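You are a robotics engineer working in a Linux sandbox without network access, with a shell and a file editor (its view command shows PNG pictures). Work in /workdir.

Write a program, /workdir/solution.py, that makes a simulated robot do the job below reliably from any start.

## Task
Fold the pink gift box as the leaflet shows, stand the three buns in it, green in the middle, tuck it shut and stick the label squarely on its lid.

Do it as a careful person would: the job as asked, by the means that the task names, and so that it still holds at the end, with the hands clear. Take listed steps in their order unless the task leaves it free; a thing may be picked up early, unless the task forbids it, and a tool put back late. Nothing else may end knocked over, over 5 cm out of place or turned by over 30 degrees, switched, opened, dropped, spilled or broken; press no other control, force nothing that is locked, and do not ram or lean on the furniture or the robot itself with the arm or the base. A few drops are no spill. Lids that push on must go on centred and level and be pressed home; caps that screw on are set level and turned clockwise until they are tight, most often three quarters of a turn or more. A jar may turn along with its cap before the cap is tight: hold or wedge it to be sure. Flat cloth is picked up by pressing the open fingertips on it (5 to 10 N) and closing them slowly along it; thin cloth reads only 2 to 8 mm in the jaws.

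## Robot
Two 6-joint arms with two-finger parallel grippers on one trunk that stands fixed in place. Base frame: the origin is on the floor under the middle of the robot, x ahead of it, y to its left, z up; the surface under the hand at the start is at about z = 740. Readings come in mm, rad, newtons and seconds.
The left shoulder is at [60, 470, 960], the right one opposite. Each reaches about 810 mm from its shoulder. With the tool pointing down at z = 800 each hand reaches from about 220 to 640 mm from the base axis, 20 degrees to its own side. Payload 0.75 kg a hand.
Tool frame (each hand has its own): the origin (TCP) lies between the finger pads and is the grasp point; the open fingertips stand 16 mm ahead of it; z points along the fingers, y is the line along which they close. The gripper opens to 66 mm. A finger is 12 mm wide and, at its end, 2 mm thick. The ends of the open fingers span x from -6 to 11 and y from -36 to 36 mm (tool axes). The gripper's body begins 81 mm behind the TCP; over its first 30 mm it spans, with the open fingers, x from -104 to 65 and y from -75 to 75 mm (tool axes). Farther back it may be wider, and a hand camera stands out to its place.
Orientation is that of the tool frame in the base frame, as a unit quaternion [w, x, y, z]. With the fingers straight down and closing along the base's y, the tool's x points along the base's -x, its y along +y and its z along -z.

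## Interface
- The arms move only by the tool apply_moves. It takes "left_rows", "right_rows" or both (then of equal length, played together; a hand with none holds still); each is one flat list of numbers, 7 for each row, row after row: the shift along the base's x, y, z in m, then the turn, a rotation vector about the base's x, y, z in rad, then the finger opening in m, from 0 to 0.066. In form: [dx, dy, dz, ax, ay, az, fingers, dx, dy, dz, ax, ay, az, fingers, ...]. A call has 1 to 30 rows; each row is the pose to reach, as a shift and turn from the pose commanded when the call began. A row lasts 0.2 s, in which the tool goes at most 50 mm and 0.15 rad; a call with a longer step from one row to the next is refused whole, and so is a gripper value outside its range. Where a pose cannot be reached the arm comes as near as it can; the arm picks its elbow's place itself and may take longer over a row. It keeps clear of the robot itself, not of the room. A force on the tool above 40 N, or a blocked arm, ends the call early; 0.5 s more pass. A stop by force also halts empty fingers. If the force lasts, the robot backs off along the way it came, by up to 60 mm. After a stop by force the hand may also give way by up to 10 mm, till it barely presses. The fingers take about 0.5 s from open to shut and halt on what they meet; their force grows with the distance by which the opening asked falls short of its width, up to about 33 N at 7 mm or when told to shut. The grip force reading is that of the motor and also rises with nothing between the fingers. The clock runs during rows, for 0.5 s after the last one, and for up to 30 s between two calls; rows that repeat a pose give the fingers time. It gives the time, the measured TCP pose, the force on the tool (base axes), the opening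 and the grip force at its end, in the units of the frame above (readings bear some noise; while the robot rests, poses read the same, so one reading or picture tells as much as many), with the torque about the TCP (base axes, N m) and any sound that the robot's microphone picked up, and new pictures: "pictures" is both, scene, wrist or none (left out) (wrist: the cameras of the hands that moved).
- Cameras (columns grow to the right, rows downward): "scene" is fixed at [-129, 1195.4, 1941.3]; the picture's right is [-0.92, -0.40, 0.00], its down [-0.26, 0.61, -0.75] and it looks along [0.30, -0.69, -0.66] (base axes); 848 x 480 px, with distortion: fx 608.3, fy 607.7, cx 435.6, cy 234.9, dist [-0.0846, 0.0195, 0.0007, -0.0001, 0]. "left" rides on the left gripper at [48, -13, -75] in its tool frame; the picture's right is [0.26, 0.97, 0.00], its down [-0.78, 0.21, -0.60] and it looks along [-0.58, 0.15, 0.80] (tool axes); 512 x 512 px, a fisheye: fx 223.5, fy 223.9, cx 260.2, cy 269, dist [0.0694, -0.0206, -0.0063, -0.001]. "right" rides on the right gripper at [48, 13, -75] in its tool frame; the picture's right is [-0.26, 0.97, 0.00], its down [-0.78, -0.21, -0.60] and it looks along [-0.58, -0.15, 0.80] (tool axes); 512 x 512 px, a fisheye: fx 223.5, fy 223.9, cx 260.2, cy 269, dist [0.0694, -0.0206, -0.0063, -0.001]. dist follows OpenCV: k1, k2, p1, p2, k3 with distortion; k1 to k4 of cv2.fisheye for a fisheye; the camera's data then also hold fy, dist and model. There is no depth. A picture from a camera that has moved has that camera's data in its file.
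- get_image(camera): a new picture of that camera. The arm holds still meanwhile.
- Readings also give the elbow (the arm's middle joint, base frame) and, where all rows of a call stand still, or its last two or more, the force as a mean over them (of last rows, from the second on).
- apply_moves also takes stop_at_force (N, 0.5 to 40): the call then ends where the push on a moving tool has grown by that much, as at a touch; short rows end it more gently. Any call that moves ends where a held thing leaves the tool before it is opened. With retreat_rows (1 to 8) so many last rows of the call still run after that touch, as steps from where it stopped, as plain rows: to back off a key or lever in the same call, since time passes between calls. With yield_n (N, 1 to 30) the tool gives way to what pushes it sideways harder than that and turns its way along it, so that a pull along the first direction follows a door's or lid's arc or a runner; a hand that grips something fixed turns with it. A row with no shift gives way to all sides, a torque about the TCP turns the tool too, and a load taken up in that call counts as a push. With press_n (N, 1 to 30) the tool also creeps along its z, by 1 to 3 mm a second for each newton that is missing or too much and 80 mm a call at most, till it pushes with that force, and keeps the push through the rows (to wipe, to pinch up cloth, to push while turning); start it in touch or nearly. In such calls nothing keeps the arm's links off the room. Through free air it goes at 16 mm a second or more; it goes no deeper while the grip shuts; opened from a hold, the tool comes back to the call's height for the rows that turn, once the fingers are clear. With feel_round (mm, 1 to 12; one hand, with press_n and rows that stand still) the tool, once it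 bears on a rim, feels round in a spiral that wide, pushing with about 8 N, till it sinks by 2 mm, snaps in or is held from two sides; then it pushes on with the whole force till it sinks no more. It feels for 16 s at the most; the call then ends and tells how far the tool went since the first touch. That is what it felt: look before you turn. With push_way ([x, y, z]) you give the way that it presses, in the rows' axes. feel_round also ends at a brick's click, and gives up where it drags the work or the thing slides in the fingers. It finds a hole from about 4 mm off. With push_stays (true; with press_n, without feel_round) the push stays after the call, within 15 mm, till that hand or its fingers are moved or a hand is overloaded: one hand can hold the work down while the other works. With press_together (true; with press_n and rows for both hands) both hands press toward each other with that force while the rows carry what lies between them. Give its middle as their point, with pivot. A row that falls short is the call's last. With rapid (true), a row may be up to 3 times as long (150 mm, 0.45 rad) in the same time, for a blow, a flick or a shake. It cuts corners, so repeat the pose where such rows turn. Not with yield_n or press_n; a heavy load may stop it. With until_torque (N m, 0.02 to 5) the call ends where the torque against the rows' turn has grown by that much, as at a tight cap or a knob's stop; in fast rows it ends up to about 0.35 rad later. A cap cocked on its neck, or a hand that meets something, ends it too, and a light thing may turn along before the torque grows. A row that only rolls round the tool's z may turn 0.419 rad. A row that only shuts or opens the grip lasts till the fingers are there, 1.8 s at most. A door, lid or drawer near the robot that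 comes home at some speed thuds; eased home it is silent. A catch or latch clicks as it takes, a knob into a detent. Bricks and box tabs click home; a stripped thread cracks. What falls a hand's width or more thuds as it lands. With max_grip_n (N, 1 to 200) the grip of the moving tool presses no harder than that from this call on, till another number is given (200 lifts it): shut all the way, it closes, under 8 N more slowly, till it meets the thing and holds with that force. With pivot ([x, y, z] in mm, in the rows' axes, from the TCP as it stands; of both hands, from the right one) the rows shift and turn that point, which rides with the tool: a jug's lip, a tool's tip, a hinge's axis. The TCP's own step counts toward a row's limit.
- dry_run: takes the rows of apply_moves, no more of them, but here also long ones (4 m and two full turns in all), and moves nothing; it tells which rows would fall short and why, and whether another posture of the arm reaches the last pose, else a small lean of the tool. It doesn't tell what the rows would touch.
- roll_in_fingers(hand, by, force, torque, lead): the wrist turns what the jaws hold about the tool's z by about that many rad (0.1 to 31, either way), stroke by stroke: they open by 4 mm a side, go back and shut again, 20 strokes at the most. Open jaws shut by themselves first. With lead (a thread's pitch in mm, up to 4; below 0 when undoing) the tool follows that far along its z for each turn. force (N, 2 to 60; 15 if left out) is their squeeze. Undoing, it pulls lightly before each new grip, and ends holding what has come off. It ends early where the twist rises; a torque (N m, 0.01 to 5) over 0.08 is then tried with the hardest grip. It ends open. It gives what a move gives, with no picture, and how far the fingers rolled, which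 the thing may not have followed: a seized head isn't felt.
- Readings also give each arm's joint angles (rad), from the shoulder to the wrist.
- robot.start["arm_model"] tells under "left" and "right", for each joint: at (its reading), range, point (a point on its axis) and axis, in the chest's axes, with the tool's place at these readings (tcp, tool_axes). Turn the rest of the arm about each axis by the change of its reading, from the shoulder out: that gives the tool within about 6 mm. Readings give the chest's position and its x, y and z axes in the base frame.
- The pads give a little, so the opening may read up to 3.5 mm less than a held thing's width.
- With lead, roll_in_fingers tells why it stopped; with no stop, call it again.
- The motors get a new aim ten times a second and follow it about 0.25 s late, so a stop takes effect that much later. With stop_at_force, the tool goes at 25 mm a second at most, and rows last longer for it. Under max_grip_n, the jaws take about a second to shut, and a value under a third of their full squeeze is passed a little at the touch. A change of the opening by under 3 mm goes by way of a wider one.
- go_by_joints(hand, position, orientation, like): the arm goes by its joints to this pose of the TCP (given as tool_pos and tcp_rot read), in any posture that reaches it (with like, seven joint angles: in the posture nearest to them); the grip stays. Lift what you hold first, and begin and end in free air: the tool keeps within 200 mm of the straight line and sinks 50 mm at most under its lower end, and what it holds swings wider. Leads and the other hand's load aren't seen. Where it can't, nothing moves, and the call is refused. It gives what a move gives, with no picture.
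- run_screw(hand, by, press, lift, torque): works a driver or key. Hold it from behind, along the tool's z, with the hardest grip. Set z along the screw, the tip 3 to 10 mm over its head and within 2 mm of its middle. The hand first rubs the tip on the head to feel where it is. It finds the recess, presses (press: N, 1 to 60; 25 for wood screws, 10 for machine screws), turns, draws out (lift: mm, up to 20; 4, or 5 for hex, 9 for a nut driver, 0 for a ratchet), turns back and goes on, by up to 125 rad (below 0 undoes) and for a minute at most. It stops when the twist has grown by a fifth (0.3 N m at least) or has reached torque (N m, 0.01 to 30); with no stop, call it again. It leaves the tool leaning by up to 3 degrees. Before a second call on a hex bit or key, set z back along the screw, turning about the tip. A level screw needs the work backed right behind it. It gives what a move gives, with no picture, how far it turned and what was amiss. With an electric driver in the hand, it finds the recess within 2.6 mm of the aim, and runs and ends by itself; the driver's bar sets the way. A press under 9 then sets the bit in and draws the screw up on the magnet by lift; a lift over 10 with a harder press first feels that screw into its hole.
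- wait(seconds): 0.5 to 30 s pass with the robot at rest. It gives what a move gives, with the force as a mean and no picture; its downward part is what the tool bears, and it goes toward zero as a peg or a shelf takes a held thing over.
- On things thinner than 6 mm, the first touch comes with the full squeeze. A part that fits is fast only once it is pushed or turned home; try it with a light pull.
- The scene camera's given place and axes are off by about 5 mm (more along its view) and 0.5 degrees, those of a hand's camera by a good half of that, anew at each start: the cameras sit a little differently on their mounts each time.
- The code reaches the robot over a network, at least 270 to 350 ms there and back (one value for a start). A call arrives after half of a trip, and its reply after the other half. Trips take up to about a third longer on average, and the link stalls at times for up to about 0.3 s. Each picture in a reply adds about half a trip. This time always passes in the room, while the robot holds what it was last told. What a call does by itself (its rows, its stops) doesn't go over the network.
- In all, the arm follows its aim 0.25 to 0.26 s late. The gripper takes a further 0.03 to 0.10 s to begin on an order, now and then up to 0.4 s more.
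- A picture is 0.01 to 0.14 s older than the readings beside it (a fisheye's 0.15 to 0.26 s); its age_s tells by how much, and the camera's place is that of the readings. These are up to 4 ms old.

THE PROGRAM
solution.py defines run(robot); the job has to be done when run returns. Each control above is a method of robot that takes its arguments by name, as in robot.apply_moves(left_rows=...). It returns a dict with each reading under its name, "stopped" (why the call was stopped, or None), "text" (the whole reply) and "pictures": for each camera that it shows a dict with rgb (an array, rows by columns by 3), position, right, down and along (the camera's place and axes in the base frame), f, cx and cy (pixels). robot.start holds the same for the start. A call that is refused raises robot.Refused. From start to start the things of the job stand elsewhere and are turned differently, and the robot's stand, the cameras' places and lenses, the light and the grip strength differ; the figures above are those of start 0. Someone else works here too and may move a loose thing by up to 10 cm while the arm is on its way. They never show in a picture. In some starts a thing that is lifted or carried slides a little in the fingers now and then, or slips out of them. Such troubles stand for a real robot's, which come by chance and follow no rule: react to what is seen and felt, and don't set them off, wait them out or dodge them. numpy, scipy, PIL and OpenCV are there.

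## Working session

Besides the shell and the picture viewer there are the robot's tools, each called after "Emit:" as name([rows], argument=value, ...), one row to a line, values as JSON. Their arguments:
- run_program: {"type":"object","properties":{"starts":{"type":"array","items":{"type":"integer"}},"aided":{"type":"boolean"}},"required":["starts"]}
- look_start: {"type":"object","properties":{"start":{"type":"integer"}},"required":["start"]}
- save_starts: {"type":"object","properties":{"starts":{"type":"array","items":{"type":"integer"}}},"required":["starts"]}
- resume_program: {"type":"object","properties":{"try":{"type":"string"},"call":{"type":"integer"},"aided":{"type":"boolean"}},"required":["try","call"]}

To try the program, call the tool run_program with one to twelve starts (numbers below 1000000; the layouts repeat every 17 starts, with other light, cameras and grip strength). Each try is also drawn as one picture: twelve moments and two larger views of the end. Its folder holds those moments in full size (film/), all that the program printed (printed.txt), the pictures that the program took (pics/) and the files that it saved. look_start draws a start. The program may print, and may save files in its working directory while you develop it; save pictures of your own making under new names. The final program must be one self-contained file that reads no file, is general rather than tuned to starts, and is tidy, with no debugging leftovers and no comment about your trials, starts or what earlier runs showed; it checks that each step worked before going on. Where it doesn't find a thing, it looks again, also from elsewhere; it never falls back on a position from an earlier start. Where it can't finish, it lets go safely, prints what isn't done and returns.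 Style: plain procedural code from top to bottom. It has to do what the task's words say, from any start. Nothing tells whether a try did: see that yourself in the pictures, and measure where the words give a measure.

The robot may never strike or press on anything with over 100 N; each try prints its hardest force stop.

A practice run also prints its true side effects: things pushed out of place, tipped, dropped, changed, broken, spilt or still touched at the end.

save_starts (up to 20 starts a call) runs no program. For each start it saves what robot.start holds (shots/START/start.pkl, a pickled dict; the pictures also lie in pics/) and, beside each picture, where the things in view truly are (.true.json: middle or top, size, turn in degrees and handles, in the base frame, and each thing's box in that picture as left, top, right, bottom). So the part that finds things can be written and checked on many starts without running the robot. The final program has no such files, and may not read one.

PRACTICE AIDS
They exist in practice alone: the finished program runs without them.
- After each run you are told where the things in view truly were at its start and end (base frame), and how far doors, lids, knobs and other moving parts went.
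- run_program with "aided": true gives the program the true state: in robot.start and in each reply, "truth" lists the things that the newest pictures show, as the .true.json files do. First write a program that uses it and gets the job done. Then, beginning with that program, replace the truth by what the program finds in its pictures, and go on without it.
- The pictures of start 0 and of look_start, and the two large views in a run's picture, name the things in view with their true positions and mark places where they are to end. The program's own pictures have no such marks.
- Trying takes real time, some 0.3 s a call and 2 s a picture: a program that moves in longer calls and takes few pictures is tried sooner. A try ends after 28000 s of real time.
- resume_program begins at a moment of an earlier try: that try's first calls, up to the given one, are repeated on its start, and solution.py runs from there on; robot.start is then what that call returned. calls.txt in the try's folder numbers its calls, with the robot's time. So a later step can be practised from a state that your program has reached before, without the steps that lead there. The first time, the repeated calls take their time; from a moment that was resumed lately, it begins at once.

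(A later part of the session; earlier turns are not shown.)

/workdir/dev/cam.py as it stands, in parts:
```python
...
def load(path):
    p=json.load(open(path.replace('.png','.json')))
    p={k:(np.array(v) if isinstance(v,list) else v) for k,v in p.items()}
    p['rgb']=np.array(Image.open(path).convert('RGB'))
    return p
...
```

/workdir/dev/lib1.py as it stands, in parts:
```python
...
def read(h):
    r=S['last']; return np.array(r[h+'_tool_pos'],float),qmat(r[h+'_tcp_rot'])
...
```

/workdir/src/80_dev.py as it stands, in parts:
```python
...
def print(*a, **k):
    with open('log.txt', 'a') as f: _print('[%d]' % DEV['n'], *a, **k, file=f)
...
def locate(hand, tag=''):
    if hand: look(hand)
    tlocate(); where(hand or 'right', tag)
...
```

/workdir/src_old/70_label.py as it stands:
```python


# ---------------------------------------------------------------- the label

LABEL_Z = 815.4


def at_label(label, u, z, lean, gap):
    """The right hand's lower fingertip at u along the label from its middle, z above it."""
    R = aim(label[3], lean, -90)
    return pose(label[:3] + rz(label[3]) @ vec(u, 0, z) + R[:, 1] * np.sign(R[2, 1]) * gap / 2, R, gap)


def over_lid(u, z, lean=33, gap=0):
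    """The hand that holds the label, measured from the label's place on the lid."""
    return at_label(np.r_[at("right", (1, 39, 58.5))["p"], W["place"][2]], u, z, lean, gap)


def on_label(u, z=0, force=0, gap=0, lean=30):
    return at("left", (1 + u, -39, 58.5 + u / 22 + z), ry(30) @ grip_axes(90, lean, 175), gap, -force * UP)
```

```bash
cd /workdir && cat src/50_buns.py src/60_lid.py
```

```text
# ---------------------------------------------------------------- buns

def over_table(hand, x, y):
    """A pose from which a hand's camera looks straight down on a place."""
    return pose(vec(x, y - 40 * SIDE[hand], 925), aim(-90 * SIDE[hand], 0), 66)


def survey_buns(count):
    """Find so many buns on the table, outside the box."""
    found = []
    for x, y in ((430, 310), (330, 390), (520, 370), (480, 190), (320, 200), (420, 500)):
        travel({"left": [over_table("left", x, y)]})
        for colour, p, plain in find_buns(look("left"), level_grid(190, 730, 40, 600, TABLE + RIM, 2)):
            boxed = (np.abs(in_box("left", p)[:2]) < (60, 110)).all()
            if plain > 0.25 and not boxed and all(norm(p - other) > 35 for _, other in found):
                found.append((colour, p))
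        print("buns", found)  # DEV
        if len(found) >= count:
            W["buns"] = found
            return
    raise Trouble("only %d of %d buns are seen standing on the table" % (len(found), count))


def at_bun(p, heading, up=0, gap=66, force=0):
    """A waypoint with the pads on the rim of the case of a bun that stands at p."""
    return pose(p + vec(4 * cos(heading), 4 * sin(heading), 12.5 + up), aim(heading, 27), gap, -force * UP)


def bun_heading(p):
    """The heading from which the hand best reaches a bun's place on the table."""
    things, best = obstacles("left"), (-np.inf, None)
    for heading in range(-150, 121, 10):
        points = [at_bun(p, heading, up) for up in (0, 50, 100)]
        for q in postures("left", points[0]["p"], points[0]["R"]):
            rows = [joints_for("left", point["p"], point["R"], q) for point in points]
            if all(row is not None and row[4] * q[4] > 0 for row in rows):
                room = min(min((row - Q_LOW).min(), (Q_HIGH - row).min(), abs(row[4])) for row in rows)
                best = max(best, (min(clearance("left", q, things), 15) + 50 * min(room, 0.3) - abs(heading) / 60, heading))
    if best[1] is None:
        raise Trouble("a bun's place is out of reach")
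    return best[1]


def holds_bun():
    return W["left"]["gap"] == 30 and W["reply"]["left_finger_gap"] > 34


def pick_bun(k, up):
    """Grip the k-th bun on the table by its case and lift it."""
    colour, p = W["buns"].pop(k)
    heading = bun_heading(p)
    travel({"left": [at_bun(p, heading, z) for z in (70, 35, 0)]})
    for _ in range(4):
        move("left", at_bun(p, heading, 35))
        settle("left", within=1.2)
        near = [q for seen, q, plain in find_buns(look("left"), plane_grid(p + RIM * UP, np.eye(3), 70, 70, 1.5))
                if seen == colour and plain > 0.2 and norm(q - p) < 32]
        print("bun at", p, [q - p for q in near])  # DEV
        if not near:
            raise Trouble("a bun is no longer where it was")
        off, p = norm(near[0] - p), near[0]
        if off < 8:
            break
    move("left", at_bun(p, heading, 28), at_bun(p, heading), speed=60)
    move("left", at_bun(p, heading, 0, 30), hold=4, max_grip_n=7)
    where("left", "gripped")  # DEV
    move("left", at_bun(p, heading, up, 30))
    if not holds_bun():
        raise Trouble("a bun is not between the fingers")


def stand_bun(p, heading, up):
    path = [at_bun(p, heading, z, 30) for z in (up, min(up, 45), 4, -1)]
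    travel({"left": path})
    if not holds_bun():
        raise Trouble("a bun has slipped from the fingers")
    move("left", path[1])
    settle("left", within=1.0)
    reply = move("left", *path[2:], speed=40)
    where("left", "down")  # DEV
    gap = reply["left_finger_gap"] + 2.5
    move("left", at_bun(p, heading, -1, gap), hold=2, max_grip_n=200)
    move("left", at_bun(p, heading, 9, gap), at_bun(p, heading, 25, gap + 4), at_bun(p, heading, max(up, 60), gap + 4), speed=50)


def in_the_way(p):
    return p[1] < W["side y"] + (325 if 380 < p[0] < 600 else 262)


def clear_buns():
    """Stand the buns that would be in the way of the folding farther out on the table."""
    for _ in range(4):
        survey_buns(3)
        near = [k for k, (_, p) in enumerate(W["buns"]) if in_the_way(p)]
        if not near:
            return
        k = max(near, key=lambda k: W["buns"][k][1][1])
        p, others = W["buns"][k][1], [q for j, (_, q) in enumerate(W["buns"]) if j != k]
        spots = [vec(x, y, TABLE) for x in range(270, 581, 10) for y in range(320, 461, 10)]
        spot = min((q for q in spots if not any(in_the_way(q + (x, -14, 0)) for x in (-14, 14))
                    and all(norm(q - other) > 90 for other in others)), key=lambda q: norm(q - p))
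        pick_bun(k, 50)
        stand_bun(spot, bun_heading(spot), 50)
    raise Trouble("the buns are still in the way")


def boxed_buns():
    """Look into the box: the buns in it from right to left, each as y and colour."""
    travel({"left": [at_bun(at("left", (-8, 0, CARD))["p"], W["place"][2], 105)]})
    locate("left")
    travel({"left": [at_bun(at("left", (-8, 0, CARD))["p"], W["place"][2], 105)]})
    origin, B = box_frame(W["place"])
    buns = find_buns(look("left"), plane_grid(origin + (CARD + RIM) * UP, B, 60, 110, 1.5))
    print("boxed", [(c, in_box("left", p), round(s, 2)) for c, p, s in buns]); tbuns()  # DEV
    return sorted((in_box("left", p)[1], colour) for colour, p, plain in buns if plain > 0.2)


def spread_buns(y):
    """Part the two outer buns with the backs of the fingers."""
    p, heading = at("left", (1, y, CARD))["p"], W["place"][2]
    move("left", at_bun(p, heading, 60, 0), at_bun(p, heading, 0, 0))
    settle("left")
    p = at("left", (1, 0, CARD))["p"]
    move("left", at_bun(p, heading, 0, 53), speed=20, hold=1)
    move("left", at_bun(p, heading, 0, 40), at_bun(p, heading, 95, 40))


def close_up_bun(y):
    """Nudge an outer bun toward the middle, out of the way of the lid's wing."""
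    s = np.sign(y)
    R = ry(-27) @ grip_axes(90, -12 * s, 180)
    move("left", *[at("left", (4, s * y, z), R, 0) for y, z in ((abs(y) + 10, 95), (abs(y) + 23, 31))])
    settle("left")
    move("left", *[at("left", (4, s * y, z), R, 0) for y, z in ((77, 31), (80, 34), (68, 95))], speed=30)


TRAY_PLACE = vec(326, 0, 15)


def box_buns():
    park("right")
    for _ in range(10):
        place_tray("left", TRAY_PLACE, 20, 7)
        buns = boxed_buns()
        ys, colours = [y for y, _ in buns], [colour for _, colour in buns]
        if colours == ["purple", "green", "purple"]:
            if max(-ys[0], ys[2]) < 60:
                return
            close_up_bun(max(ys, key=abs))
        elif "green" in colours:
            raise Trouble("the green bun is not in the middle")
        elif len(ys) == 2 and (ys[1] - ys[0] < 108 or abs(sum(ys)) > 14):
            spread_buns(np.mean(ys))
        else:
            colour, y = ("green", np.mean(ys)) if len(ys) == 2 else ("purple", 43 if ys and ys[0] < 0 else -43)
            if len(W["buns"]) != 3 - len(ys):
                survey_buns(3 - len(ys))
            pick_bun([seen for seen, _ in W["buns"]].index(colour), 70)
            stand_bun(at("left", (1, y, CARD))["p"], W["place"][2], 85)
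    raise Trouble("the buns do not stand in a row")


# ---------------------------------------------------------------- the lid

WINGS = ("left lid wing", "right lid wing")


def both_hands(waypoint, *steps):
    return {hand: [waypoint(hand, *step) for step in steps] for hand in HANDS}


def wing_pinch(hand, angle, gap=0, back=0):
    R = rz(angle) @ grip_axes(90, 60, 90)
    point = vec(52.5, 92, 116) + rz(angle) @ vec(0, 21, 0) - back * R[:, 2]
    return with_folds(hand, {"left lid wing": angle}, at(hand, point, R, gap))


def wing_squeeze(hand, angle, out=0):
    """One finger behind the upright lid, the other on the wing's outside."""
    point = vec(52.5, 92 + out, 116) + rz(angle) @ vec(np.interp(angle, (30, 90), (3.5, 1.5)), 37, 0)
    R = grip_axes(90, 65, 90)
    gap = np.interp(angle, (80, 105), (61, 54)) - point[0]
    force = np.interp(angle, (45, 90, 140), (0, 1.6, 2.2)) * (out == 0)
    return with_folds(hand, {"left lid wing": angle}, at(hand, point, R, gap, (0, -force, 0), -np.sign(R[0, 1])))


def bend_wings():
    arrive(both_hands(wing_pinch, (0, 50, 60), (0,), (45,), (88,)))
    W["doubts"] |= set(WINGS)
    move_both(both_hands(wing_pinch, (0, 50), (0,)), hold=3)
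    where("left", "wings pinched"); where("right")  # DEV
    move_both(both_hands(wing_pinch, *zip(np.linspace(0, 88, 12))), hold=10)
    where("left", "wings bent"); where("right")  # DEV
    move_both(both_hands(wing_pinch, *zip(np.linspace(88, 48, 6)), (48, 30), (48, 30), (48, 30, 55)))
    W["folds"].update(dict.fromkeys(WINGS, 47))


def crease_wings(peak=142):
    start = min(W["folds"][wing] for wing in WINGS)
    paths = both_hands(wing_squeeze, (start, 35), (start, 8), *zip(np.linspace(start, peak, 12)))
    arrive(paths)
    W["doubts"] |= set(WINGS)
    move_both(paths, speed=40)
    where("left", "wings squeezed"); where("right")  # DEV
    rest(6)
    R = grip_axes(90, 65, 90)
    move_both({hand: [wing_squeeze(hand, a, 1) for a in np.linspace(peak, 100, 4)]
               + [at(hand, (27, y, 116), R, 66) for y in (100, 160)] for hand in HANDS}, speed=60)
    W["folds"].update(dict.fromkeys(WINGS, 87))


def flap_pinch(angle, gap=0, back=0):
    R = ry(-angle) @ grip_axes(90, 57, 90)
    point = vec(52.5 + angle / 15, 0, 158.5) + ry(-angle) @ vec(0, 0, 27) - back * R[:, 2]
    return with_folds("right", {"tuck flap": angle}, at("right", point, R, gap, -UP * (gap == 0) * angle / 20))


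def bend_flap(peak=100):
    arrive({"right": [flap_pinch(0, 50, 60)] + [flap_pinch(a) for a in np.linspace(0, peak, 5)]})
    W["doubts"].add("tuck flap")
    move("right", flap_pinch(0, 50), flap_pinch(0), hold=3)
    where("right", "flap pinched")  # DEV
    move("right", *[flap_pinch(a) for a in np.linspace(0, peak, 12)], hold=5)
    where("right", "flap bent")  # DEV
    move("right", *[flap_pinch(a) for a in np.linspace(peak, 54, 6)], flap_pinch(54, 1), flap_pinch(54, 30), flap_pinch(54, 30),
         flap_pinch(54, 30, 60))
    W["folds"]["tuck flap"] = 50


def lid_axes(lid, lean):
    return ry(-lean) @ grip_axes(90, max(32 - lid / 2, 4), 90)


def lid_cage(lid, flap, reach=39, off=0):
    """The right hand astride the lid's front corner: one fingertip on the tuck flap, one on the lid."""
    folds = {"back wall": 90, "lid": lid, "tuck flap": flap}
    R = lid_axes(lid, np.clip(lid + flap / 2 - 86, -6, 26))
    front = -np.sign(R[0, 1])
    (shift, P), L = panel_frame("tuck flap", folds), panel_frame("lid", folds)[1]
    point = shift + P @ vec(208.5 + reach, 0, -1.5)
    gap = ((point - vec(51.5, 0, 60)) @ L[:, 2] + 3) / max(front * R[:, 1] @ L[:, 2], 0.1)
    push = P[:, 2] * max(flap - 52, 0) / 18 + L[:, 2] * lid / 35
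    return with_folds("right", folds, at("right", point - off * P[:, 2], R, np.clip(gap + max(40 - lid, 0), 0, 66), push, front))


def on_lid(lid, lean, gap, press=0, off=0):
    folds = {"back wall": 90, "lid": lid, "tuck flap": 100}
    (shift, P), R = panel_frame("lid", folds), lid_axes(lid, lean)
    return with_folds("right", folds, at("right", shift + P @ vec(176, 0, -1.5 - off), R, gap, P[:, 2] * press, np.sign(R[0, 1])))


def back_stop(force=0, off=0):
    return at("left", (57 + off, 8, 48 + off), grip_axes(44, 58, 330), 0, (-force, 0, 0))


def shut_lid():
    lid, flap = W["folds"]["lid"], W["folds"]["tuck flap"]
    down = [lid_cage(lid, flap, 25, off) for off in (20, 6)]
    down += [lid_cage(*step) for step in np.linspace((lid, flap, 25), (53, flap + 16, 36), 8)]
    travel({"left": [back_stop(0, 30), back_stop()]})
    move("left", back_stop())
    arrive({"right": down + [lid_cage(69, 103)]})
    W["doubts"] |= {"lid", "tuck flap"}
    move("right", *down[1:], speed=50)
    where("right", "lid down")  # DEV
    for steps in (np.linspace((53, flap + 16, 36), (54, 107, 39), 7), np.linspace((54, 107, 39), (69, 105, 30), 4)):
        move_both({"right": [lid_cage(*step) for step in steps],
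                   "left": [back_stop(max(step[1] - 75, 0) / 16) for step in steps]}, speed=40)
        where("right", "tuck"); where("left")  # DEV
    gap = W["right"]["gap"]
    move_both({"right": [on_lid(a, lean, gap, 3) for a, lean in ((72, 16), (76, 5), (82, -3), (90, -5))]
               + [on_lid(91, -5, gap, 5)], "left": [back_stop()]}, speed=40)
    where("right", "shut")  # DEV
    rest(8)
    move_both({"right": [on_lid(90, -5, gap, 0, off) for off in (0, 10, 70)],
               "left": [back_stop(0, off) for off in (0, 5, 40)]}, speed=50)
    W["folds"].update({"lid": 91, "tuck flap": 88})


def fold_lid():
    """Bend the tuck flap and both wings of the upright lid."""
    if max(W["folds"][wing] for wing in WINGS) < 20:
        place_tray("left", TRAY_PLACE, 28, 8)
    if W["folds"]["tuck flap"] < 35:
        park("left")
        bend_flap()
        locate("right")
        demand("tuck flap", 35)
    if min(W["folds"][wing] for wing in WINGS) < 30:
        bend_wings()
        locate_wings()
        for wing in WINGS:
            demand(wing, 30)
    if min(W["folds"][wing] for wing in WINGS) < 78:
        crease_wings()
        locate_wings()
        for wing in WINGS:
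            demand(wing, 78)


def locate_wings():
    for hand in HANDS:
        W["doubts"] = {hand + " lid wing"}
        locate(hand, 1)


def tuck_lid():
    if W["folds"]["lid"] < 30:
        shut_lid()
        W["doubts"] = {"lid"}
        park("left")
        locate("right", 2)
    demand("lid", 86)
```

```bash
cd /workdir && cat src/70_label.py src/75_run.py src/80_dev.py dev/all.py dev/fake.py
```

```text
# ---------------------------------------------------------------- the label
# A label's place is its middle and its heading: the way from its free end to its purple disc.

def survey_label():
    """Find the label on its feeder, and keep the feeder as an obstacle."""
    for x, y in ((420, -350), (330, -380), (510, -350), (420, -460), (420, -240)):
        travel({"right": [over_table("right", x, y)]})
        found = find_label(look("right"), vec(x, y, LABEL_Z), np.eye(3), 220)
        print("label", found)  # DEV
        if found:
            middle, heading = found
            W["things"]["feeder"] = np.array([np.r_[middle + rz(heading) @ vec(47.5 + u, v, z), 12] for z in (-11, -33, -55)
                                              for u in range(-50, 51, 20) for v in range(-50, 51, 20)])
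            return np.r_[middle, heading]
    raise Trouble("the label is not seen on its feeder")


def at_label(label, u, z, lean, gap):
    """The right hand's lower fingertip at u along the label from its middle, z above it."""
    R = aim(label[3], lean, -90)
    return pose(label[:3] + rz(label[3]) @ vec(u, 0, z) + R[:, 1] * np.sign(R[2, 1]) * gap / 2, R, gap)


def best_lean(leans, path_for):
    """The first lean at which the right hand follows a path, clear of the robot's plate."""
    for lean in leans:
        path = path_for(lean)
        try:
            rows = plan({"right": path}, 100, {"right": posture_for("right", path)})["right"]
        except Trouble:
            continue
        if all(abs(q[4]) > 0.15 and clearance("right", q, np.zeros((1, 4))) > 8 for q, _, _ in rows):
            return lean
    raise Trouble("the label is out of reach")


def peel_path(label, lean):
    """A finger goes under the label's free end and bends it up to the jaws' slant; then they shut."""
    rise = 13 * cos(lean)
    return [at_label(label, u, z, lean, gap) for u, z, gap in (
        (-46, 40, 28), (-44, 8, 28), (-40, -7, 28), (-31, -7, 28), (-27, rise - 6, 14), (-25, rise, 0), (-25, rise, 0),
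        (-25, rise + 1, 0), (-16, 30, 0), (5, 80, 0))]


def pick_label():
    label = survey_label()
    lean = best_lean((52, 46, 40, 34, 28, 22, 58), lambda lean: peel_path(label, lean))
    travel({"right": peel_path(label, lean)})
    found = find_label(look("right"), label[:3], np.eye(3), 70)
    print("label", lean, found)  # DEV
    if not found or norm(found[0] - label[:3]) > 12:
        raise Trouble("the label is no longer where it was")
    path = peel_path(np.r_[found], lean)
    move("right", *path[1:3])
    settle("right")
    move("right", *path[3:], speed=22)
    tlabel("picked")  # DEV


def label_place():
    return np.r_[at("right", (2, 39, 58.5))["p"], W["place"][2]]


def on_label(u, z=0, force=0, gap=0, lean=30):
    """The left hand's fingertips over the label's place on the lid."""
    return at("left", (2 + u, -39, 58.5 + u / 22 + z), ry(lean) @ grip_axes(90, lean, 175), gap, -force * UP)


def lay_path(place, lean, free):
    """The label's far edge meets the lid first; the rest is rolled down, and the finger peeled off it."""
    touch = vec(35 - free * sin(lean), free * cos(lean))
    steps = [touch + (0, 36), touch + (0, 7), touch + (0, 1)]
    steps += [touch + (vec(39 - free, 10) - touch) * part for part in ((0.38, 0.2), (0.67, 0.48), (0.88, 0.75), (1, 1))]
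    return ([at_label(place, u, z, lean, 0) for u, z in steps]
            + [at_label(place, u - free, z, lean - less, 14) for u, z, less in ((39, 10, 0), (28, 10, 0), (18, 12, 5), (10, 30, 5))])


def lay_label():
    place = label_place()
    lean = best_lean((33, 27, 21, 15), lambda lean: lay_path(place, lean, 60))
    travel({"right": lay_path(place, lean, 60)})
    arrive({"left": [on_label(80, 45, gap=66), on_label(18)]})
    p, R = tip("right")
    face = R[:, 1] * np.sign(R[2, 1])
    axes = np.c_[R[:, 2], np.cross(face, R[:, 2]), face]
    found = find_label(look("left"), p, axes, 80)
    if not found:
        raise Trouble("the label is not between the fingers")
    along, aside, _ = (found[0] - p) @ axes @ rz(found[1])
    print("held", along, aside, found[1])  # DEV
    path = lay_path(place, lean, along + 35)
    for point in path:
        point["p"] = point["p"] - aside * rz(place[3])[:, 1]
        point["R"] = point["R"] @ turn(-np.radians(found[1]) * face @ R)
    move("right", path[1])
    settle("right")
    move("right", *path[2:7], speed=20)
    move("left", on_label(40, 20), on_label(18, 8))
    settle("left")
    move("left", on_label(18), on_label(18, 0, 5), speed=30)
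    move("right", *path[7:], speed=20)
    tlabel("laid")  # DEV
    move("right", pose(path[-1]["p"] + vec(0, -60, 50)))
    move("left", on_label(18), on_label(18, 20))
    park("right")


def press_label():
    path = [on_label(u, z, force, 26, 0) for u in np.linspace(29, -31, 7) for z, force in ((7, 0), (1, 0), (0, 6), (0, 6), (1, 0), (7, 0))]
    move("left", on_label(29, 20, 0, 26, 0))
    settle("left")
    move("left", *path, on_label(-31, 60, 0, 66, 0), speed=60)
    where("left", "pressed")  # DEV


def stick_label():
    pick_label()
    locate("left", 1)
    park("left")
    lay_label()
    press_label()
    tlabel("end")  # DEV


# ---------------------------------------------------------------- the job

def survey():
    calibrate()
    survey_label()
    place = W["place"]
    for W["side y"] in range(45, 101, 5):
        W["place"] = side_place("right")
        if all(clearance("right", q, W["things"]["feeder"]) > 10
               for point in scoop_path("right") for q in postures("right", point["p"], point["R"])):
            break
    W["place"] = place
    print("side y", W["side y"]); tlocate_off()  # DEV


def back_off():
    """Stop pressing, let go of whatever the fingers hold, and get both hands clear."""
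    for hand in HANDS:
        W[hand]["gap"] = W["reply"][hand + "_finger_gap"]
    for hand in sorted(HANDS, key=lambda hand: W[hand]["push"][2], reverse=True):
        p, R = goal(hand)
        move(hand, pose(), pose(gap=min(W[hand]["gap"] + 14, 66)), hold=2, max_grip_n=200)
        for way in (40 * UP - 70 * R[:, 2], 90 * UP, 30 * UP):
            try:
                move(hand, pose(p + way), speed=70)
                break
            except Trouble:
                continue
    for hand in HANDS:
        park(hand)


STEPS = [("survey", survey), ("clear", clear_buns), ("front", fold_front_wall), ("back", fold_back_wall),
         ("right", lambda: fold_side("right")), ("left", lambda: fold_side("left")), ("buns", box_buns),
         ("lid", fold_lid), ("tuck", tuck_lid), ("label", stick_label)]


# ---------------------------------------------------------------- DEV
import pickle, os, time, sys, traceback
np.set_printoptions(precision=1, suppress=True, linewidth=200)
LOG = []
_print = print
def print(*a, **k):
    with open('log.txt', 'a') as f: _print('[%d]' % DEV['n'], *a, **k, file=f)
def say(*a): _print(*a); print(*a)
DEV = dict(n=0, truth={}, t0=time.time())
class Spy:
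    def __init__(s, robot): 
        s.r = robot; s.start = robot.start; s.Refused = robot.Refused
        for t in s.start.get('truth', []): DEV['truth'][t['name'].replace('pink gift box ', '')] = dict(t, n=-1)
    def __getattr__(s, name):
        def call(**k):
            r = getattr(s.r, name)(**k)
            DEV['n'] += 1
            for t in r.get('truth', []): DEV['truth'][t['name'].replace('pink gift box ', '')] = dict(t, n=DEV['n'])
            derive()
            if 'left_tool_pos' in r: take_reply(r)
            extra = {a: b for a, b in r.items() if not a.startswith(('left_', 'right_', 'chest', 'left joints', 'right joints', 'stops so')) and a not in ('text', 'time_s', 'truth', 'pictures') and b}
            if extra: print(name, extra)
            with open('log.pkl', 'ab') as f: pickle.dump(dict(r, n=DEV['n'], call=name, arms={h: dict(W[h]) for h in HANDS}, place=W.get('place'), W={k: v for k, v in W.items() if k not in ('robot', 'reply', 'views')}), f)
            return r
        return call
def mark(name):
    pickle.dump(({k: v for k, v in W.items() if k != 'robot'}, DEV['n']), open('mark_%s.pkl' % name, 'wb'))
    print('MARK', name, 'call', DEV['n'], 't', W['reply']['time_s'], 'real', int(time.time() - DEV['t0']))
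def restore(robot, path):
    d, DEV['n'] = pickle.load(open(path, 'rb')); W.update(d); W['robot'] = robot; take_reply(robot.start)
def short(n): return ''.join(w[0] for w in n.split()).upper()
def truth(tag=''):
    T = {k: v for k, v in DEV['truth'].items() if v['n'] == DEV['n']}
    b = T.get('pink gift box')
    print(tag, b and (b['centre'], b['yaw'] + 90, b['tilt']), ' '.join('%s=%.0f' % (short(k), v['now']) for k, v in sorted(T.items()) if 'now' in v and abs(v['now']) > 0.7))
def run(robot):
    W.setdefault('things', {})
    try: dev(Spy(robot))
    except Exception: say(" < ".join("%s:%d" % (f.name, f.lineno) for f in traceback.extract_tb(sys.exc_info()[2])[::-1]), repr(sys.exc_info()[1])[:300])
    print('real', int(time.time() - DEV['t0']))
def resume(robot, run, n):
    import glob
    with open(glob.glob('/workdir/runs/%s*' % run)[0] + '/log.pkl', 'rb') as f:
        while True:
            x = pickle.load(f)
            if x['n'] == n: break
    W.update(x.get('W') or pickle.load(open('/workdir/runs/006_start9/mark_cal.pkl', 'rb'))[0]); W.update(x['arms'], place=x['place'], robot=robot); DEV['n'] = n
    if DEV.get('fake'): robot.r.r = robot.start = dict(robot.start, **{k: v for k, v in x.items() if k not in ('pictures', 'arms', 'place', 'W', 'box', 'n', 'call')})
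    take_reply(robot.start)
def true_place():
    b = DEV['truth']['pink gift box']; hs = [b['yaw'] + 90]
    for k, v in DEV['truth'].items():
        if v['n'] == b['n'] and (k.endswith('outer wall') or k in ('front wall', 'back wall')):
            h = np.degrees(np.arctan2(v['axis'][1], v['axis'][0])); hs.append(hs[0] + (h - hs[0] + 45) % 90 - 45)
    return vec(b['centre'][0], b['centre'][1], np.mean(hs))
def tlocate():
    if DEV.get('fake'): return
    if 'toff' not in W: W['toff'] = W['place'] - true_place()
    W['place'] = true_place() + W['toff']
    W.setdefault('folds', {}).update({k: v['now'] for k, v in DEV['truth'].items() if 'now' in v and v['n'] == DEV['n']})
def where(hand, tag=''):
    o, B = box_frame(W['place']); m = vec(1, SIDE[hand], 1); r = lambda v: ' '.join('%.1f' % x for x in v)
    T = {k: v for k, v in DEV['truth'].items() if v['n'] == DEV['n']}; b = T.get('pink gift box'); old = DEV.setdefault('shown', {})
    ch = {k: v['now'] for k, v in T.items() if 'now' in v and abs(v['now'] - old.get(k, 0)) > 1.2}; old.update(ch)
    print(tag, hand[0], 'miss', r(m * (B.T @ (tip(hand)[0] - goal(hand)[0]))), 'F', r(m * (B.T @ vec(*W['reply'][hand + '_ft_force']))), 'g', W['reply'][hand + '_finger_gap'], '|',
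          b and '%d %d %d h%d t%d' % (*b['centre'], b['yaw'] + 90, b['tilt']), ' '.join('%s=%.0f' % (short(k), v) for k, v in sorted(ch.items())))
def moving(*names): DEV['moving']=names
def peek(hand,tag=''):
    look(hand); tlocate(); where(hand,tag)
def locate(hand, tag=''):
    if hand: look(hand)
    tlocate(); where(hand or 'right', tag)
def with_folds(hand, folds, point): return dict(point, folds={k.replace('left', hand): v for k, v in folds.items()})
def derive():
    T = DEV['truth']; n = DEV['n']; b = T.get('pink gift box')
    if not b or b['n'] != n: return
    B = rz(b['yaw'] + 90)
    for wall, sg in (('front', -1), ('back', 1)):
        if T.get(wall + ' wall', {}).get('n') == n: continue
        for h in HANDS:
            e = T.get('%s %s ear' % (h, wall), {})
            if e.get('n') == n:
                a = vec(*e['axis']) @ B * sg * SIDE[h]
                T[wall + ' wall'] = dict(now=np.degrees(np.arctan2(a[2], sg * a[0])), n=n, axis=B[:, 1])
def expect(name, lo, hi=200):
    v = DEV['truth'].get(name, {}).get('now', lo)
    if not DEV.get('fake') and not lo <= v <= hi: raise Trouble('%s %s' % (name, v))
def tbuns():
    if 'toff' not in W: return
    o, B = box_frame(W['place']); out = [t for t in W['reply'].get('truth', []) if 'bun' in t['name']]
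    print('buns', [(t['name'][0], *((vec(*t['centre']) + vec(*W['toff'][:2], 0) - o) @ B).round().astype(int).tolist(), t['tilt']) for t in out])
def tlocate_off():
    if not DEV.get('fake') and 'pink gift box' in DEV['truth']: W['toff'] = W['place'] - true_place(); print('toff', W['toff'])
def tfit(hand, fit, sigma, share, n):
    T = {k: v for k, v in DEV['truth'].items() if v['n'] == DEV['n']}
    has = 'pink gift box' in T and 'toff' in W
    err = fit[:3] - (true_place() + W['toff'] if has else W['place'])
    ang = [(k, a, T.get(k, {}).get('now', np.nan), s) for k, a, s in zip(NAMES[1:], fit[3:], sigma[3:])]
    if hand == 'arrive' and share > 0.6 and np.abs(fit[:3] - W['place']).max() < 3: return
    print('see', hand[0], int(n), 'q%.2f' % share, fit[:3].round().astype(int), 'err', err, 's%.1f' % sigma[:2].max(), ' '.join('%s=%.0f/%.0f~%.0f' % (short(k), a, t, s) for k, a, t, s in ang if k in W['doubts'] or abs(a - t) > 5 and 'top' not in k))
def tlabel(tag):
    if DEV.get('fake'): return
    print(tag, [(in_box('left', vec(*t['centre']) + vec(*W['toff'][:2], 0)), t['yaw'] + 90 - true_place()[2], t['tilt'], t['foot_top_z']) for t in W['reply'].get('truth', []) if t['name'] == 'order label'])
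def steps(robot, first='survey', last='label', tries=1):
    names = [n for n, _ in STEPS]
    if first == 'survey': begin(robot); note_cameras()
    for name, step in STEPS[names.index(first):names.index(last) + 1]:
        for k in range(tries):
            try:
                if k: back_off(); W['buns'] = W['buns'] * (name != 'buns'); locate('left', 2)
                step(); break
            except Trouble as e:
                if k == tries - 1: raise
                print('TROUBLE', name, e)
        mark(name)
    park(*HANDS)
def dev(robot): steps(robot, tries=2)
"""Kinematic stand-in for checking rows, reach and clearances offline."""
import sys, importlib.util, pickle, numpy as np, os, geom
spec=importlib.util.spec_from_file_location('s','/workdir/solution.py'); s=importlib.util.module_from_spec(spec); spec.loader.exec_module(s)
PP={k:geom.panel_points(v[3]) for k,v in s.PANELS.items()}
class Fake:
    class Refused(Exception): pass
    def __init__(f,start=9):
        f.start=pickle.load(open(f'/workdir/shots/{start}/start.pkl','rb')); f.r=dict(f.start); f.t=0; f.rows=[]
    def get_image(f,camera): return f.r
    def wait(f,seconds): f.t+=seconds; return f.r
    def apply_moves(f,**k):
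        r=dict(f.r)
        for h in s.HANDS:
            if h+'_rows' not in k: continue
            A=np.array(k[h+'_rows']).reshape(-1,7); B=np.r_[np.zeros((1,7)),A]
            for a,b in zip(B[:-1],B[1:]):
                assert s.norm(b[:3]-a[:3])<=0.05 and s.norm(s.turn_of(s.turn(b[3:6])@s.turn(a[3:6]).T))<=0.15,(h,a,b)
            q=s.W[h]['goal']; p,R=s.chain(h,q)[:2]; x,y,z,w=s.Rotation.from_matrix(R).as_quat()
            r[h+'_tool_pos']=p; r[h+'_tcp_rot']=[w,x,y,z]; r[h+'_joint angles']=np.insert(q,2,0); r[h+'_finger_gap']=max(A[-1,6]*1000,2)
        f.t+=len(A)*0.2+0.85; r['time_s']=f.t; f.r=r; return r
TRACE=[]; real_play=s.play; real_plan=s.plan; ROWF={}
def plan(paths,speed,begins=None):
    if begins: return real_plan(paths,speed,begins)
    T=real_plan(paths,speed); ROWF.clear()
    for h,path in paths.items():
        k0=0; f0=s.DEV.get('lastf',{}).get(h,{})
        for k,pt in enumerate(path):
            k1=len(real_plan({g:p[:k+1] for g,p in paths.items()},speed)[h]); f=pt.get('folds',{})
            for i in range(k0,k1): ROWF[id(T[h][i][0])]={a:v+(f0.get(a,v)-v)*(1-(i+1-k0)/(k1-k0)) for a,v in f.items()}
            k0=k1; f0=f
        s.DEV.setdefault('lastf',{})[h]=f0; s.DEV.setdefault('pinch',{})[h]=set(f0) in ({'back wall'},{'front wall'})
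        if s.DEV['pinch'][h] and path[-1]['gap']==0: s.DEV['after']=f0
    return T
s.plan=plan
def play(tracks,hold=0,**o):
    W=s.W; worst={}
    def note(k,v,lim,row):
        if v<lim and v<worst.get(k,(1e9,))[0]: worst[k]=(v,row)
    n=max(len(t) for t in tracks.values())
    for i in range(n):
        pts={}
        if 'place' in W and 'folds' in W:
            o_,B=s.box_frame(W['place']); folds=dict(W['folds'])
            for h in tracks:
                if tracks[h]: folds.update(ROWF.get(id(tracks[h][min(i,len(tracks[h])-1)][0]),{}))
            for k in PP:
                t,R=s.panel_frame(k,folds); P=o_+(t+PP[k]@R.T)@B.T
                if P[:,2].max()>745 and not any(m in k for m in s.DEV.get('moving',())): pts[k]=P
        st={h:(tracks[h][min(i,len(tracks[h])-1)][:2] if tracks.get(h) else (W[h]['goal'],W[h]['gap'])) for h in s.HANDS}
        po={h:(*s.tip_pose(h,st[h][0]),st[h][1]) for h in s.HANDS}; cl={h:geom.cloud(*po[h]) for h in s.HANDS}
        TRACE.append((s.DEV['n']+1,po,pts,W.get('place')))
        for k,c in cl['left'].items():
            d,k2=geom.clear(*po['right'],c); note('hands',d,20,'%d %s/%s'%(i,k,k2))
        for h in tracks:
            q=st[h][0]; note(h[0]+' q4',abs(q[4])*100,-1 if sys._getframe(1).f_code.co_name=='travel' else 22,i); note(h[0]+' q2',q[2]*100,55,i); note(h[0]+' lim',100*min((q-s.Q_LOW).min(),(s.Q_HIGH-q).min()),12,i)
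            for k,c in cl[h].items():
                note(h[0]+' table',c[:,2].min()-740,-1.5 if k[0]=='f' else 8,'%d %s'%(i,k))
                note(h[0]+' plate',np.maximum(c[:,0]-185,c[:,2]-838).min(),12,'%d %s'%(i,k))
                note(h[0]+' feeder',np.maximum(np.maximum(c[:,1]+258,c[:,2]-816),260-c[:,0]).min(),8,'%d %s'%(i,k))
                note(h[0]+' leaflet',np.maximum((630+(c[:,2]-740)*0.45-c[:,0])*.9,np.abs(c[:,1]-60)-215).min(),10,'%d %s'%(i,k))
        for h in s.HANDS:
            for k,P in pts.items():
                if h not in tracks and not any(ROWF.values()): continue
                d,k2=geom.clear(*po[h],P)
                if k2[0]=='f' and 0<=st[h][1]<25 and s.DEV.get('pinch',{}).get(h): continue
                note(h[0]+' '+s.short(k),d-1.45,-2.6 if k2[0]=='f' and any(k.endswith(m) for m in s.DEV.get('lastf',{}).get(h,{})) else 3,'%d %s'%(i,k2))
    if worst:
        fr=sys._getframe(1); names=[]
        while fr and fr.f_code.co_name!='run': 
            if fr.f_code.co_name not in ('move','move_both'): names.append('%s:%d'%(fr.f_code.co_name,fr.f_lineno-fr.f_code.co_firstlineno))
            fr=fr.f_back
        print(' ',s.DEV['n']+1,'<'.join(names[:2]),n,'rows:','; '.join('%s %.0f (%s)'%(k,*v) for k,v in worst.items()))
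    W.get('folds',{}).update(s.DEV.pop('after',{}))
    return real_play(tracks,hold,**o)
s.play=play
if __name__=='__main__':
    os.makedirs('/tmp/fake',exist_ok=True); os.chdir('/tmp/fake'); os.system('rm -f log.*')
    s.camera_over_blank=lambda *a:None; s.fit_arms=lambda a,p:(p,[]); sb=s.search_blank; s.search_blank=lambda v: sb(v) if v['camera']=='scene' else None
    f=Fake(int(sys.argv[1]) if len(sys.argv)>1 else 9)
    def restore(robot,path):
        d,s.DEV['n']=pickle.load(open(path,'rb')); s.W.update(d); s.W['robot']=robot; f.r=dict(d['reply'],pictures=f.start['pictures'])
    s.restore=restore; s.DEV['fake']=True
    s.run(f); print('fake ok',s.DEV['n'],'calls',int(f.t),'s',s.W.get('place'))
    pickle.dump((TRACE,{k:v for k,v in s.W.items() if k not in ('robot','reply')}),open('/tmp/fake/trace.pkl','wb'))
```

```bash
cd /workdir && python3 - <<'E'
import re
p='src/80_dev.py'; s=open(p).read()
a=s.index("def locate(hand, tag='')"); b=s.index("def with_folds")
s=s[:a]+s[b:]
open(p,'w').write(s)
E
ls shots/0 shots/0/pics; python3 -c "
import json
for t in json.load(open('shots/0/pics/000_scene.true.json'))['things'] if isinstance(json.load(open('shots/0/pics/000_scene.true.json')),dict) else json.load(open('shots/0/pics/000_scene.true.json')):
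    if 'wall' not in t['name'] and 'ear' not in t['name'] and 'lid' not in t['name']: print(str(t)[:330])
"; cat dev/geom.py | head -50; cat dev/im.py dev/u.py
```

```text
shots/0:
pics
start.pkl

shots/0/pics:
000_left.json
000_left.png
000_left.true.json
000_right.json
000_right.png
000_right.true.json
000_scene.json
000_scene.png
000_scene.true.json
{'name': 'pink gift box', 'centre': [342.0, -40.0, 741.0], 'size': [206.0, 103.0, 3.0], 'yaw': -113.0, 'tilt': 0, 'foot_top_z': [740.0, 743.0], 'box': [423, 231, 478, 270]}
{'name': 'purple cased bun', 'centre': [303.0, 330.0, 759.0], 'size': [56.0, 53.0, 39.0], 'yaw': -105.0, 'tilt': 0, 'foot_top_z': [740.0, 779.0], 'box': [408, 326, 430, 347]}
{'name': 'green cased bun', 'centre': [411.0, 261.0, 759.0], 'size': [56.0, 53.0, 39.0], 'yaw': -5.0, 'tilt': 0, 'foot_top_z': [740.0, 779.0], 'box': [382, 295, 403, 315]}
{'name': 'purple cased bun', 'centre': [585.0, 212.0, 759.0], 'size': [56.0, 53.0, 39.0], 'yaw': 42.0, 'tilt': 0, 'foot_top_z': [740.0, 779.0], 'box': [334, 264, 354, 283]}
{'name': 'order label', 'centre': [467.0, -349.0, 815.0], 'size': [50.0, 70.0, 0.0], 'yaw': -113.0, 'tilt': 0, 'foot_top_z': [815.0, 816.0], 'box': [450, 152, 475, 166]}
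"""Convex stand-ins for the gripper, for offline clearance checks. Tip frame: origin at TIP, tool axes."""
import numpy as np, itertools, cv2
from scipy.spatial import ConvexHull
def box(x,y,b): return np.array([(i-3,j,-k) for i in x for j in y for k in b],float)
def finger(s): return np.r_[box((-1.5,8),(0,2*s),(0,)),box((-20,20),(0,20*s),(45,)),box((-27,27),(0,28*s),(65,95))]
RAW={'f+':finger(1),'f-':finger(-1),'rail':box((-30,35),(-78,78),(95,115)),'eye':box((35,64),(-28,28),(88,112)),'cam':box((-110,-30),(-30,30),(110,155)),'body':box((-30,35),(-35,35),(115,240))}
def prep(v):
    h=ConvexHull(v); pts=[v]
    for a,b,c in v[h.simplices]:
        n=int(max(np.linalg.norm(a-b),np.linalg.norm(a-c))/14)+1
        pts.append(np.array([a+(b-a)*i/n+(c-a)*j/n for i in range(n+1) for j in range(n+1-i)]))
    return np.unique(h.equations.round(4),axis=0),np.unique(np.concatenate(pts).round(1),axis=0),v[h.simplices]
PARTS={k:prep(v) for k,v in RAW.items()}
def off(k,gap): return np.array([0,{'f+':1,'f-':-1}.get(k,0)*gap/2,0])
def clear(p,R,gap,pts):
    loc=(pts-p)@R
    return min((((loc-off(k,gap))@e[:,:3].T+e[:,3]).max(1).min(),k) for k,(e,_,_) in PARTS.items())
def cloud(p,R,gap): return {k:p+(c+off(k,gap))@R.T for k,(_,c,_) in PARTS.items()}
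def panel_points(outline,step=4):
    lo,hi=outline.min(0),outline.max(0); o=outline.astype(np.float32)
    P=[(x,y) for x in np.arange(lo[0],hi[0],step) for y in np.arange(lo[1],hi[1],step) if cv2.pointPolygonTest(o,(float(x),float(y)),False)>=0]
    for a,b in zip(outline,np.roll(outline,1,0)): P+=list(np.linspace(a,b,int(np.linalg.norm(a-b)/2)+2))
    return np.c_[np.array(P),np.full(len(P),1.45)]
from u import *
L=logs(sys.argv[1]); ns=[int(a) for a in sys.argv[2:]]
I=[(n,L[n]['pictures'][c]['rgb']) for n in L if (n in ns or not ns and L[n]['call']=='get_image') for c in L[n]['pictures']]
sheet([i for _,i in I],3,names=[n for n,_ in I])
import pickle, glob, sys
from PIL import Image, ImageDraw
from sol import *
import sol, builtins
print=builtins.print; sol.print=print
def rdir(r): return r if '/' in str(r) else sorted(glob.glob('/workdir/runs/%s*'%r))[-1]
def logs(r=''):
    L={}
    with open(rdir(r)+'/log.pkl','rb') as f:
        while True:
            try: x=pickle.load(f); L[x['n']]=dict(L.get(x['n']-1,{}),**x) if x['call']=='get_image' else x
            except EOFError: return L
def usemark(r,name): W.update(pickle.load(open(rdir(r)+'/mark_%s.pkl'%name,'rb'))[0])
def sheet(ims,cols=3,path='/workdir/pics/a.png',size=None,names=None):
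    ims=[i if isinstance(i,Image.Image) else Image.fromarray(np.ascontiguousarray(i)) for i in ims]
    if size: ims=[i.resize((size,int(size*i.height/i.width)),Image.BICUBIC) for i in ims]
    w=max(i.width for i in ims); h=max(i.height for i in ims); cols=min(cols,len(ims))
    S=Image.new('RGB',(w*cols,h*((len(ims)+cols-1)//cols)))
    for k,i in enumerate(ims):
        S.paste(i,(w*(k%cols),h*(k//cols)))
        if names: ImageDraw.Draw(S).text((w*(k%cols)+3,h*(k//cols)+2),str(names[k]),fill=(255,255,0))
    S.save(path)
```

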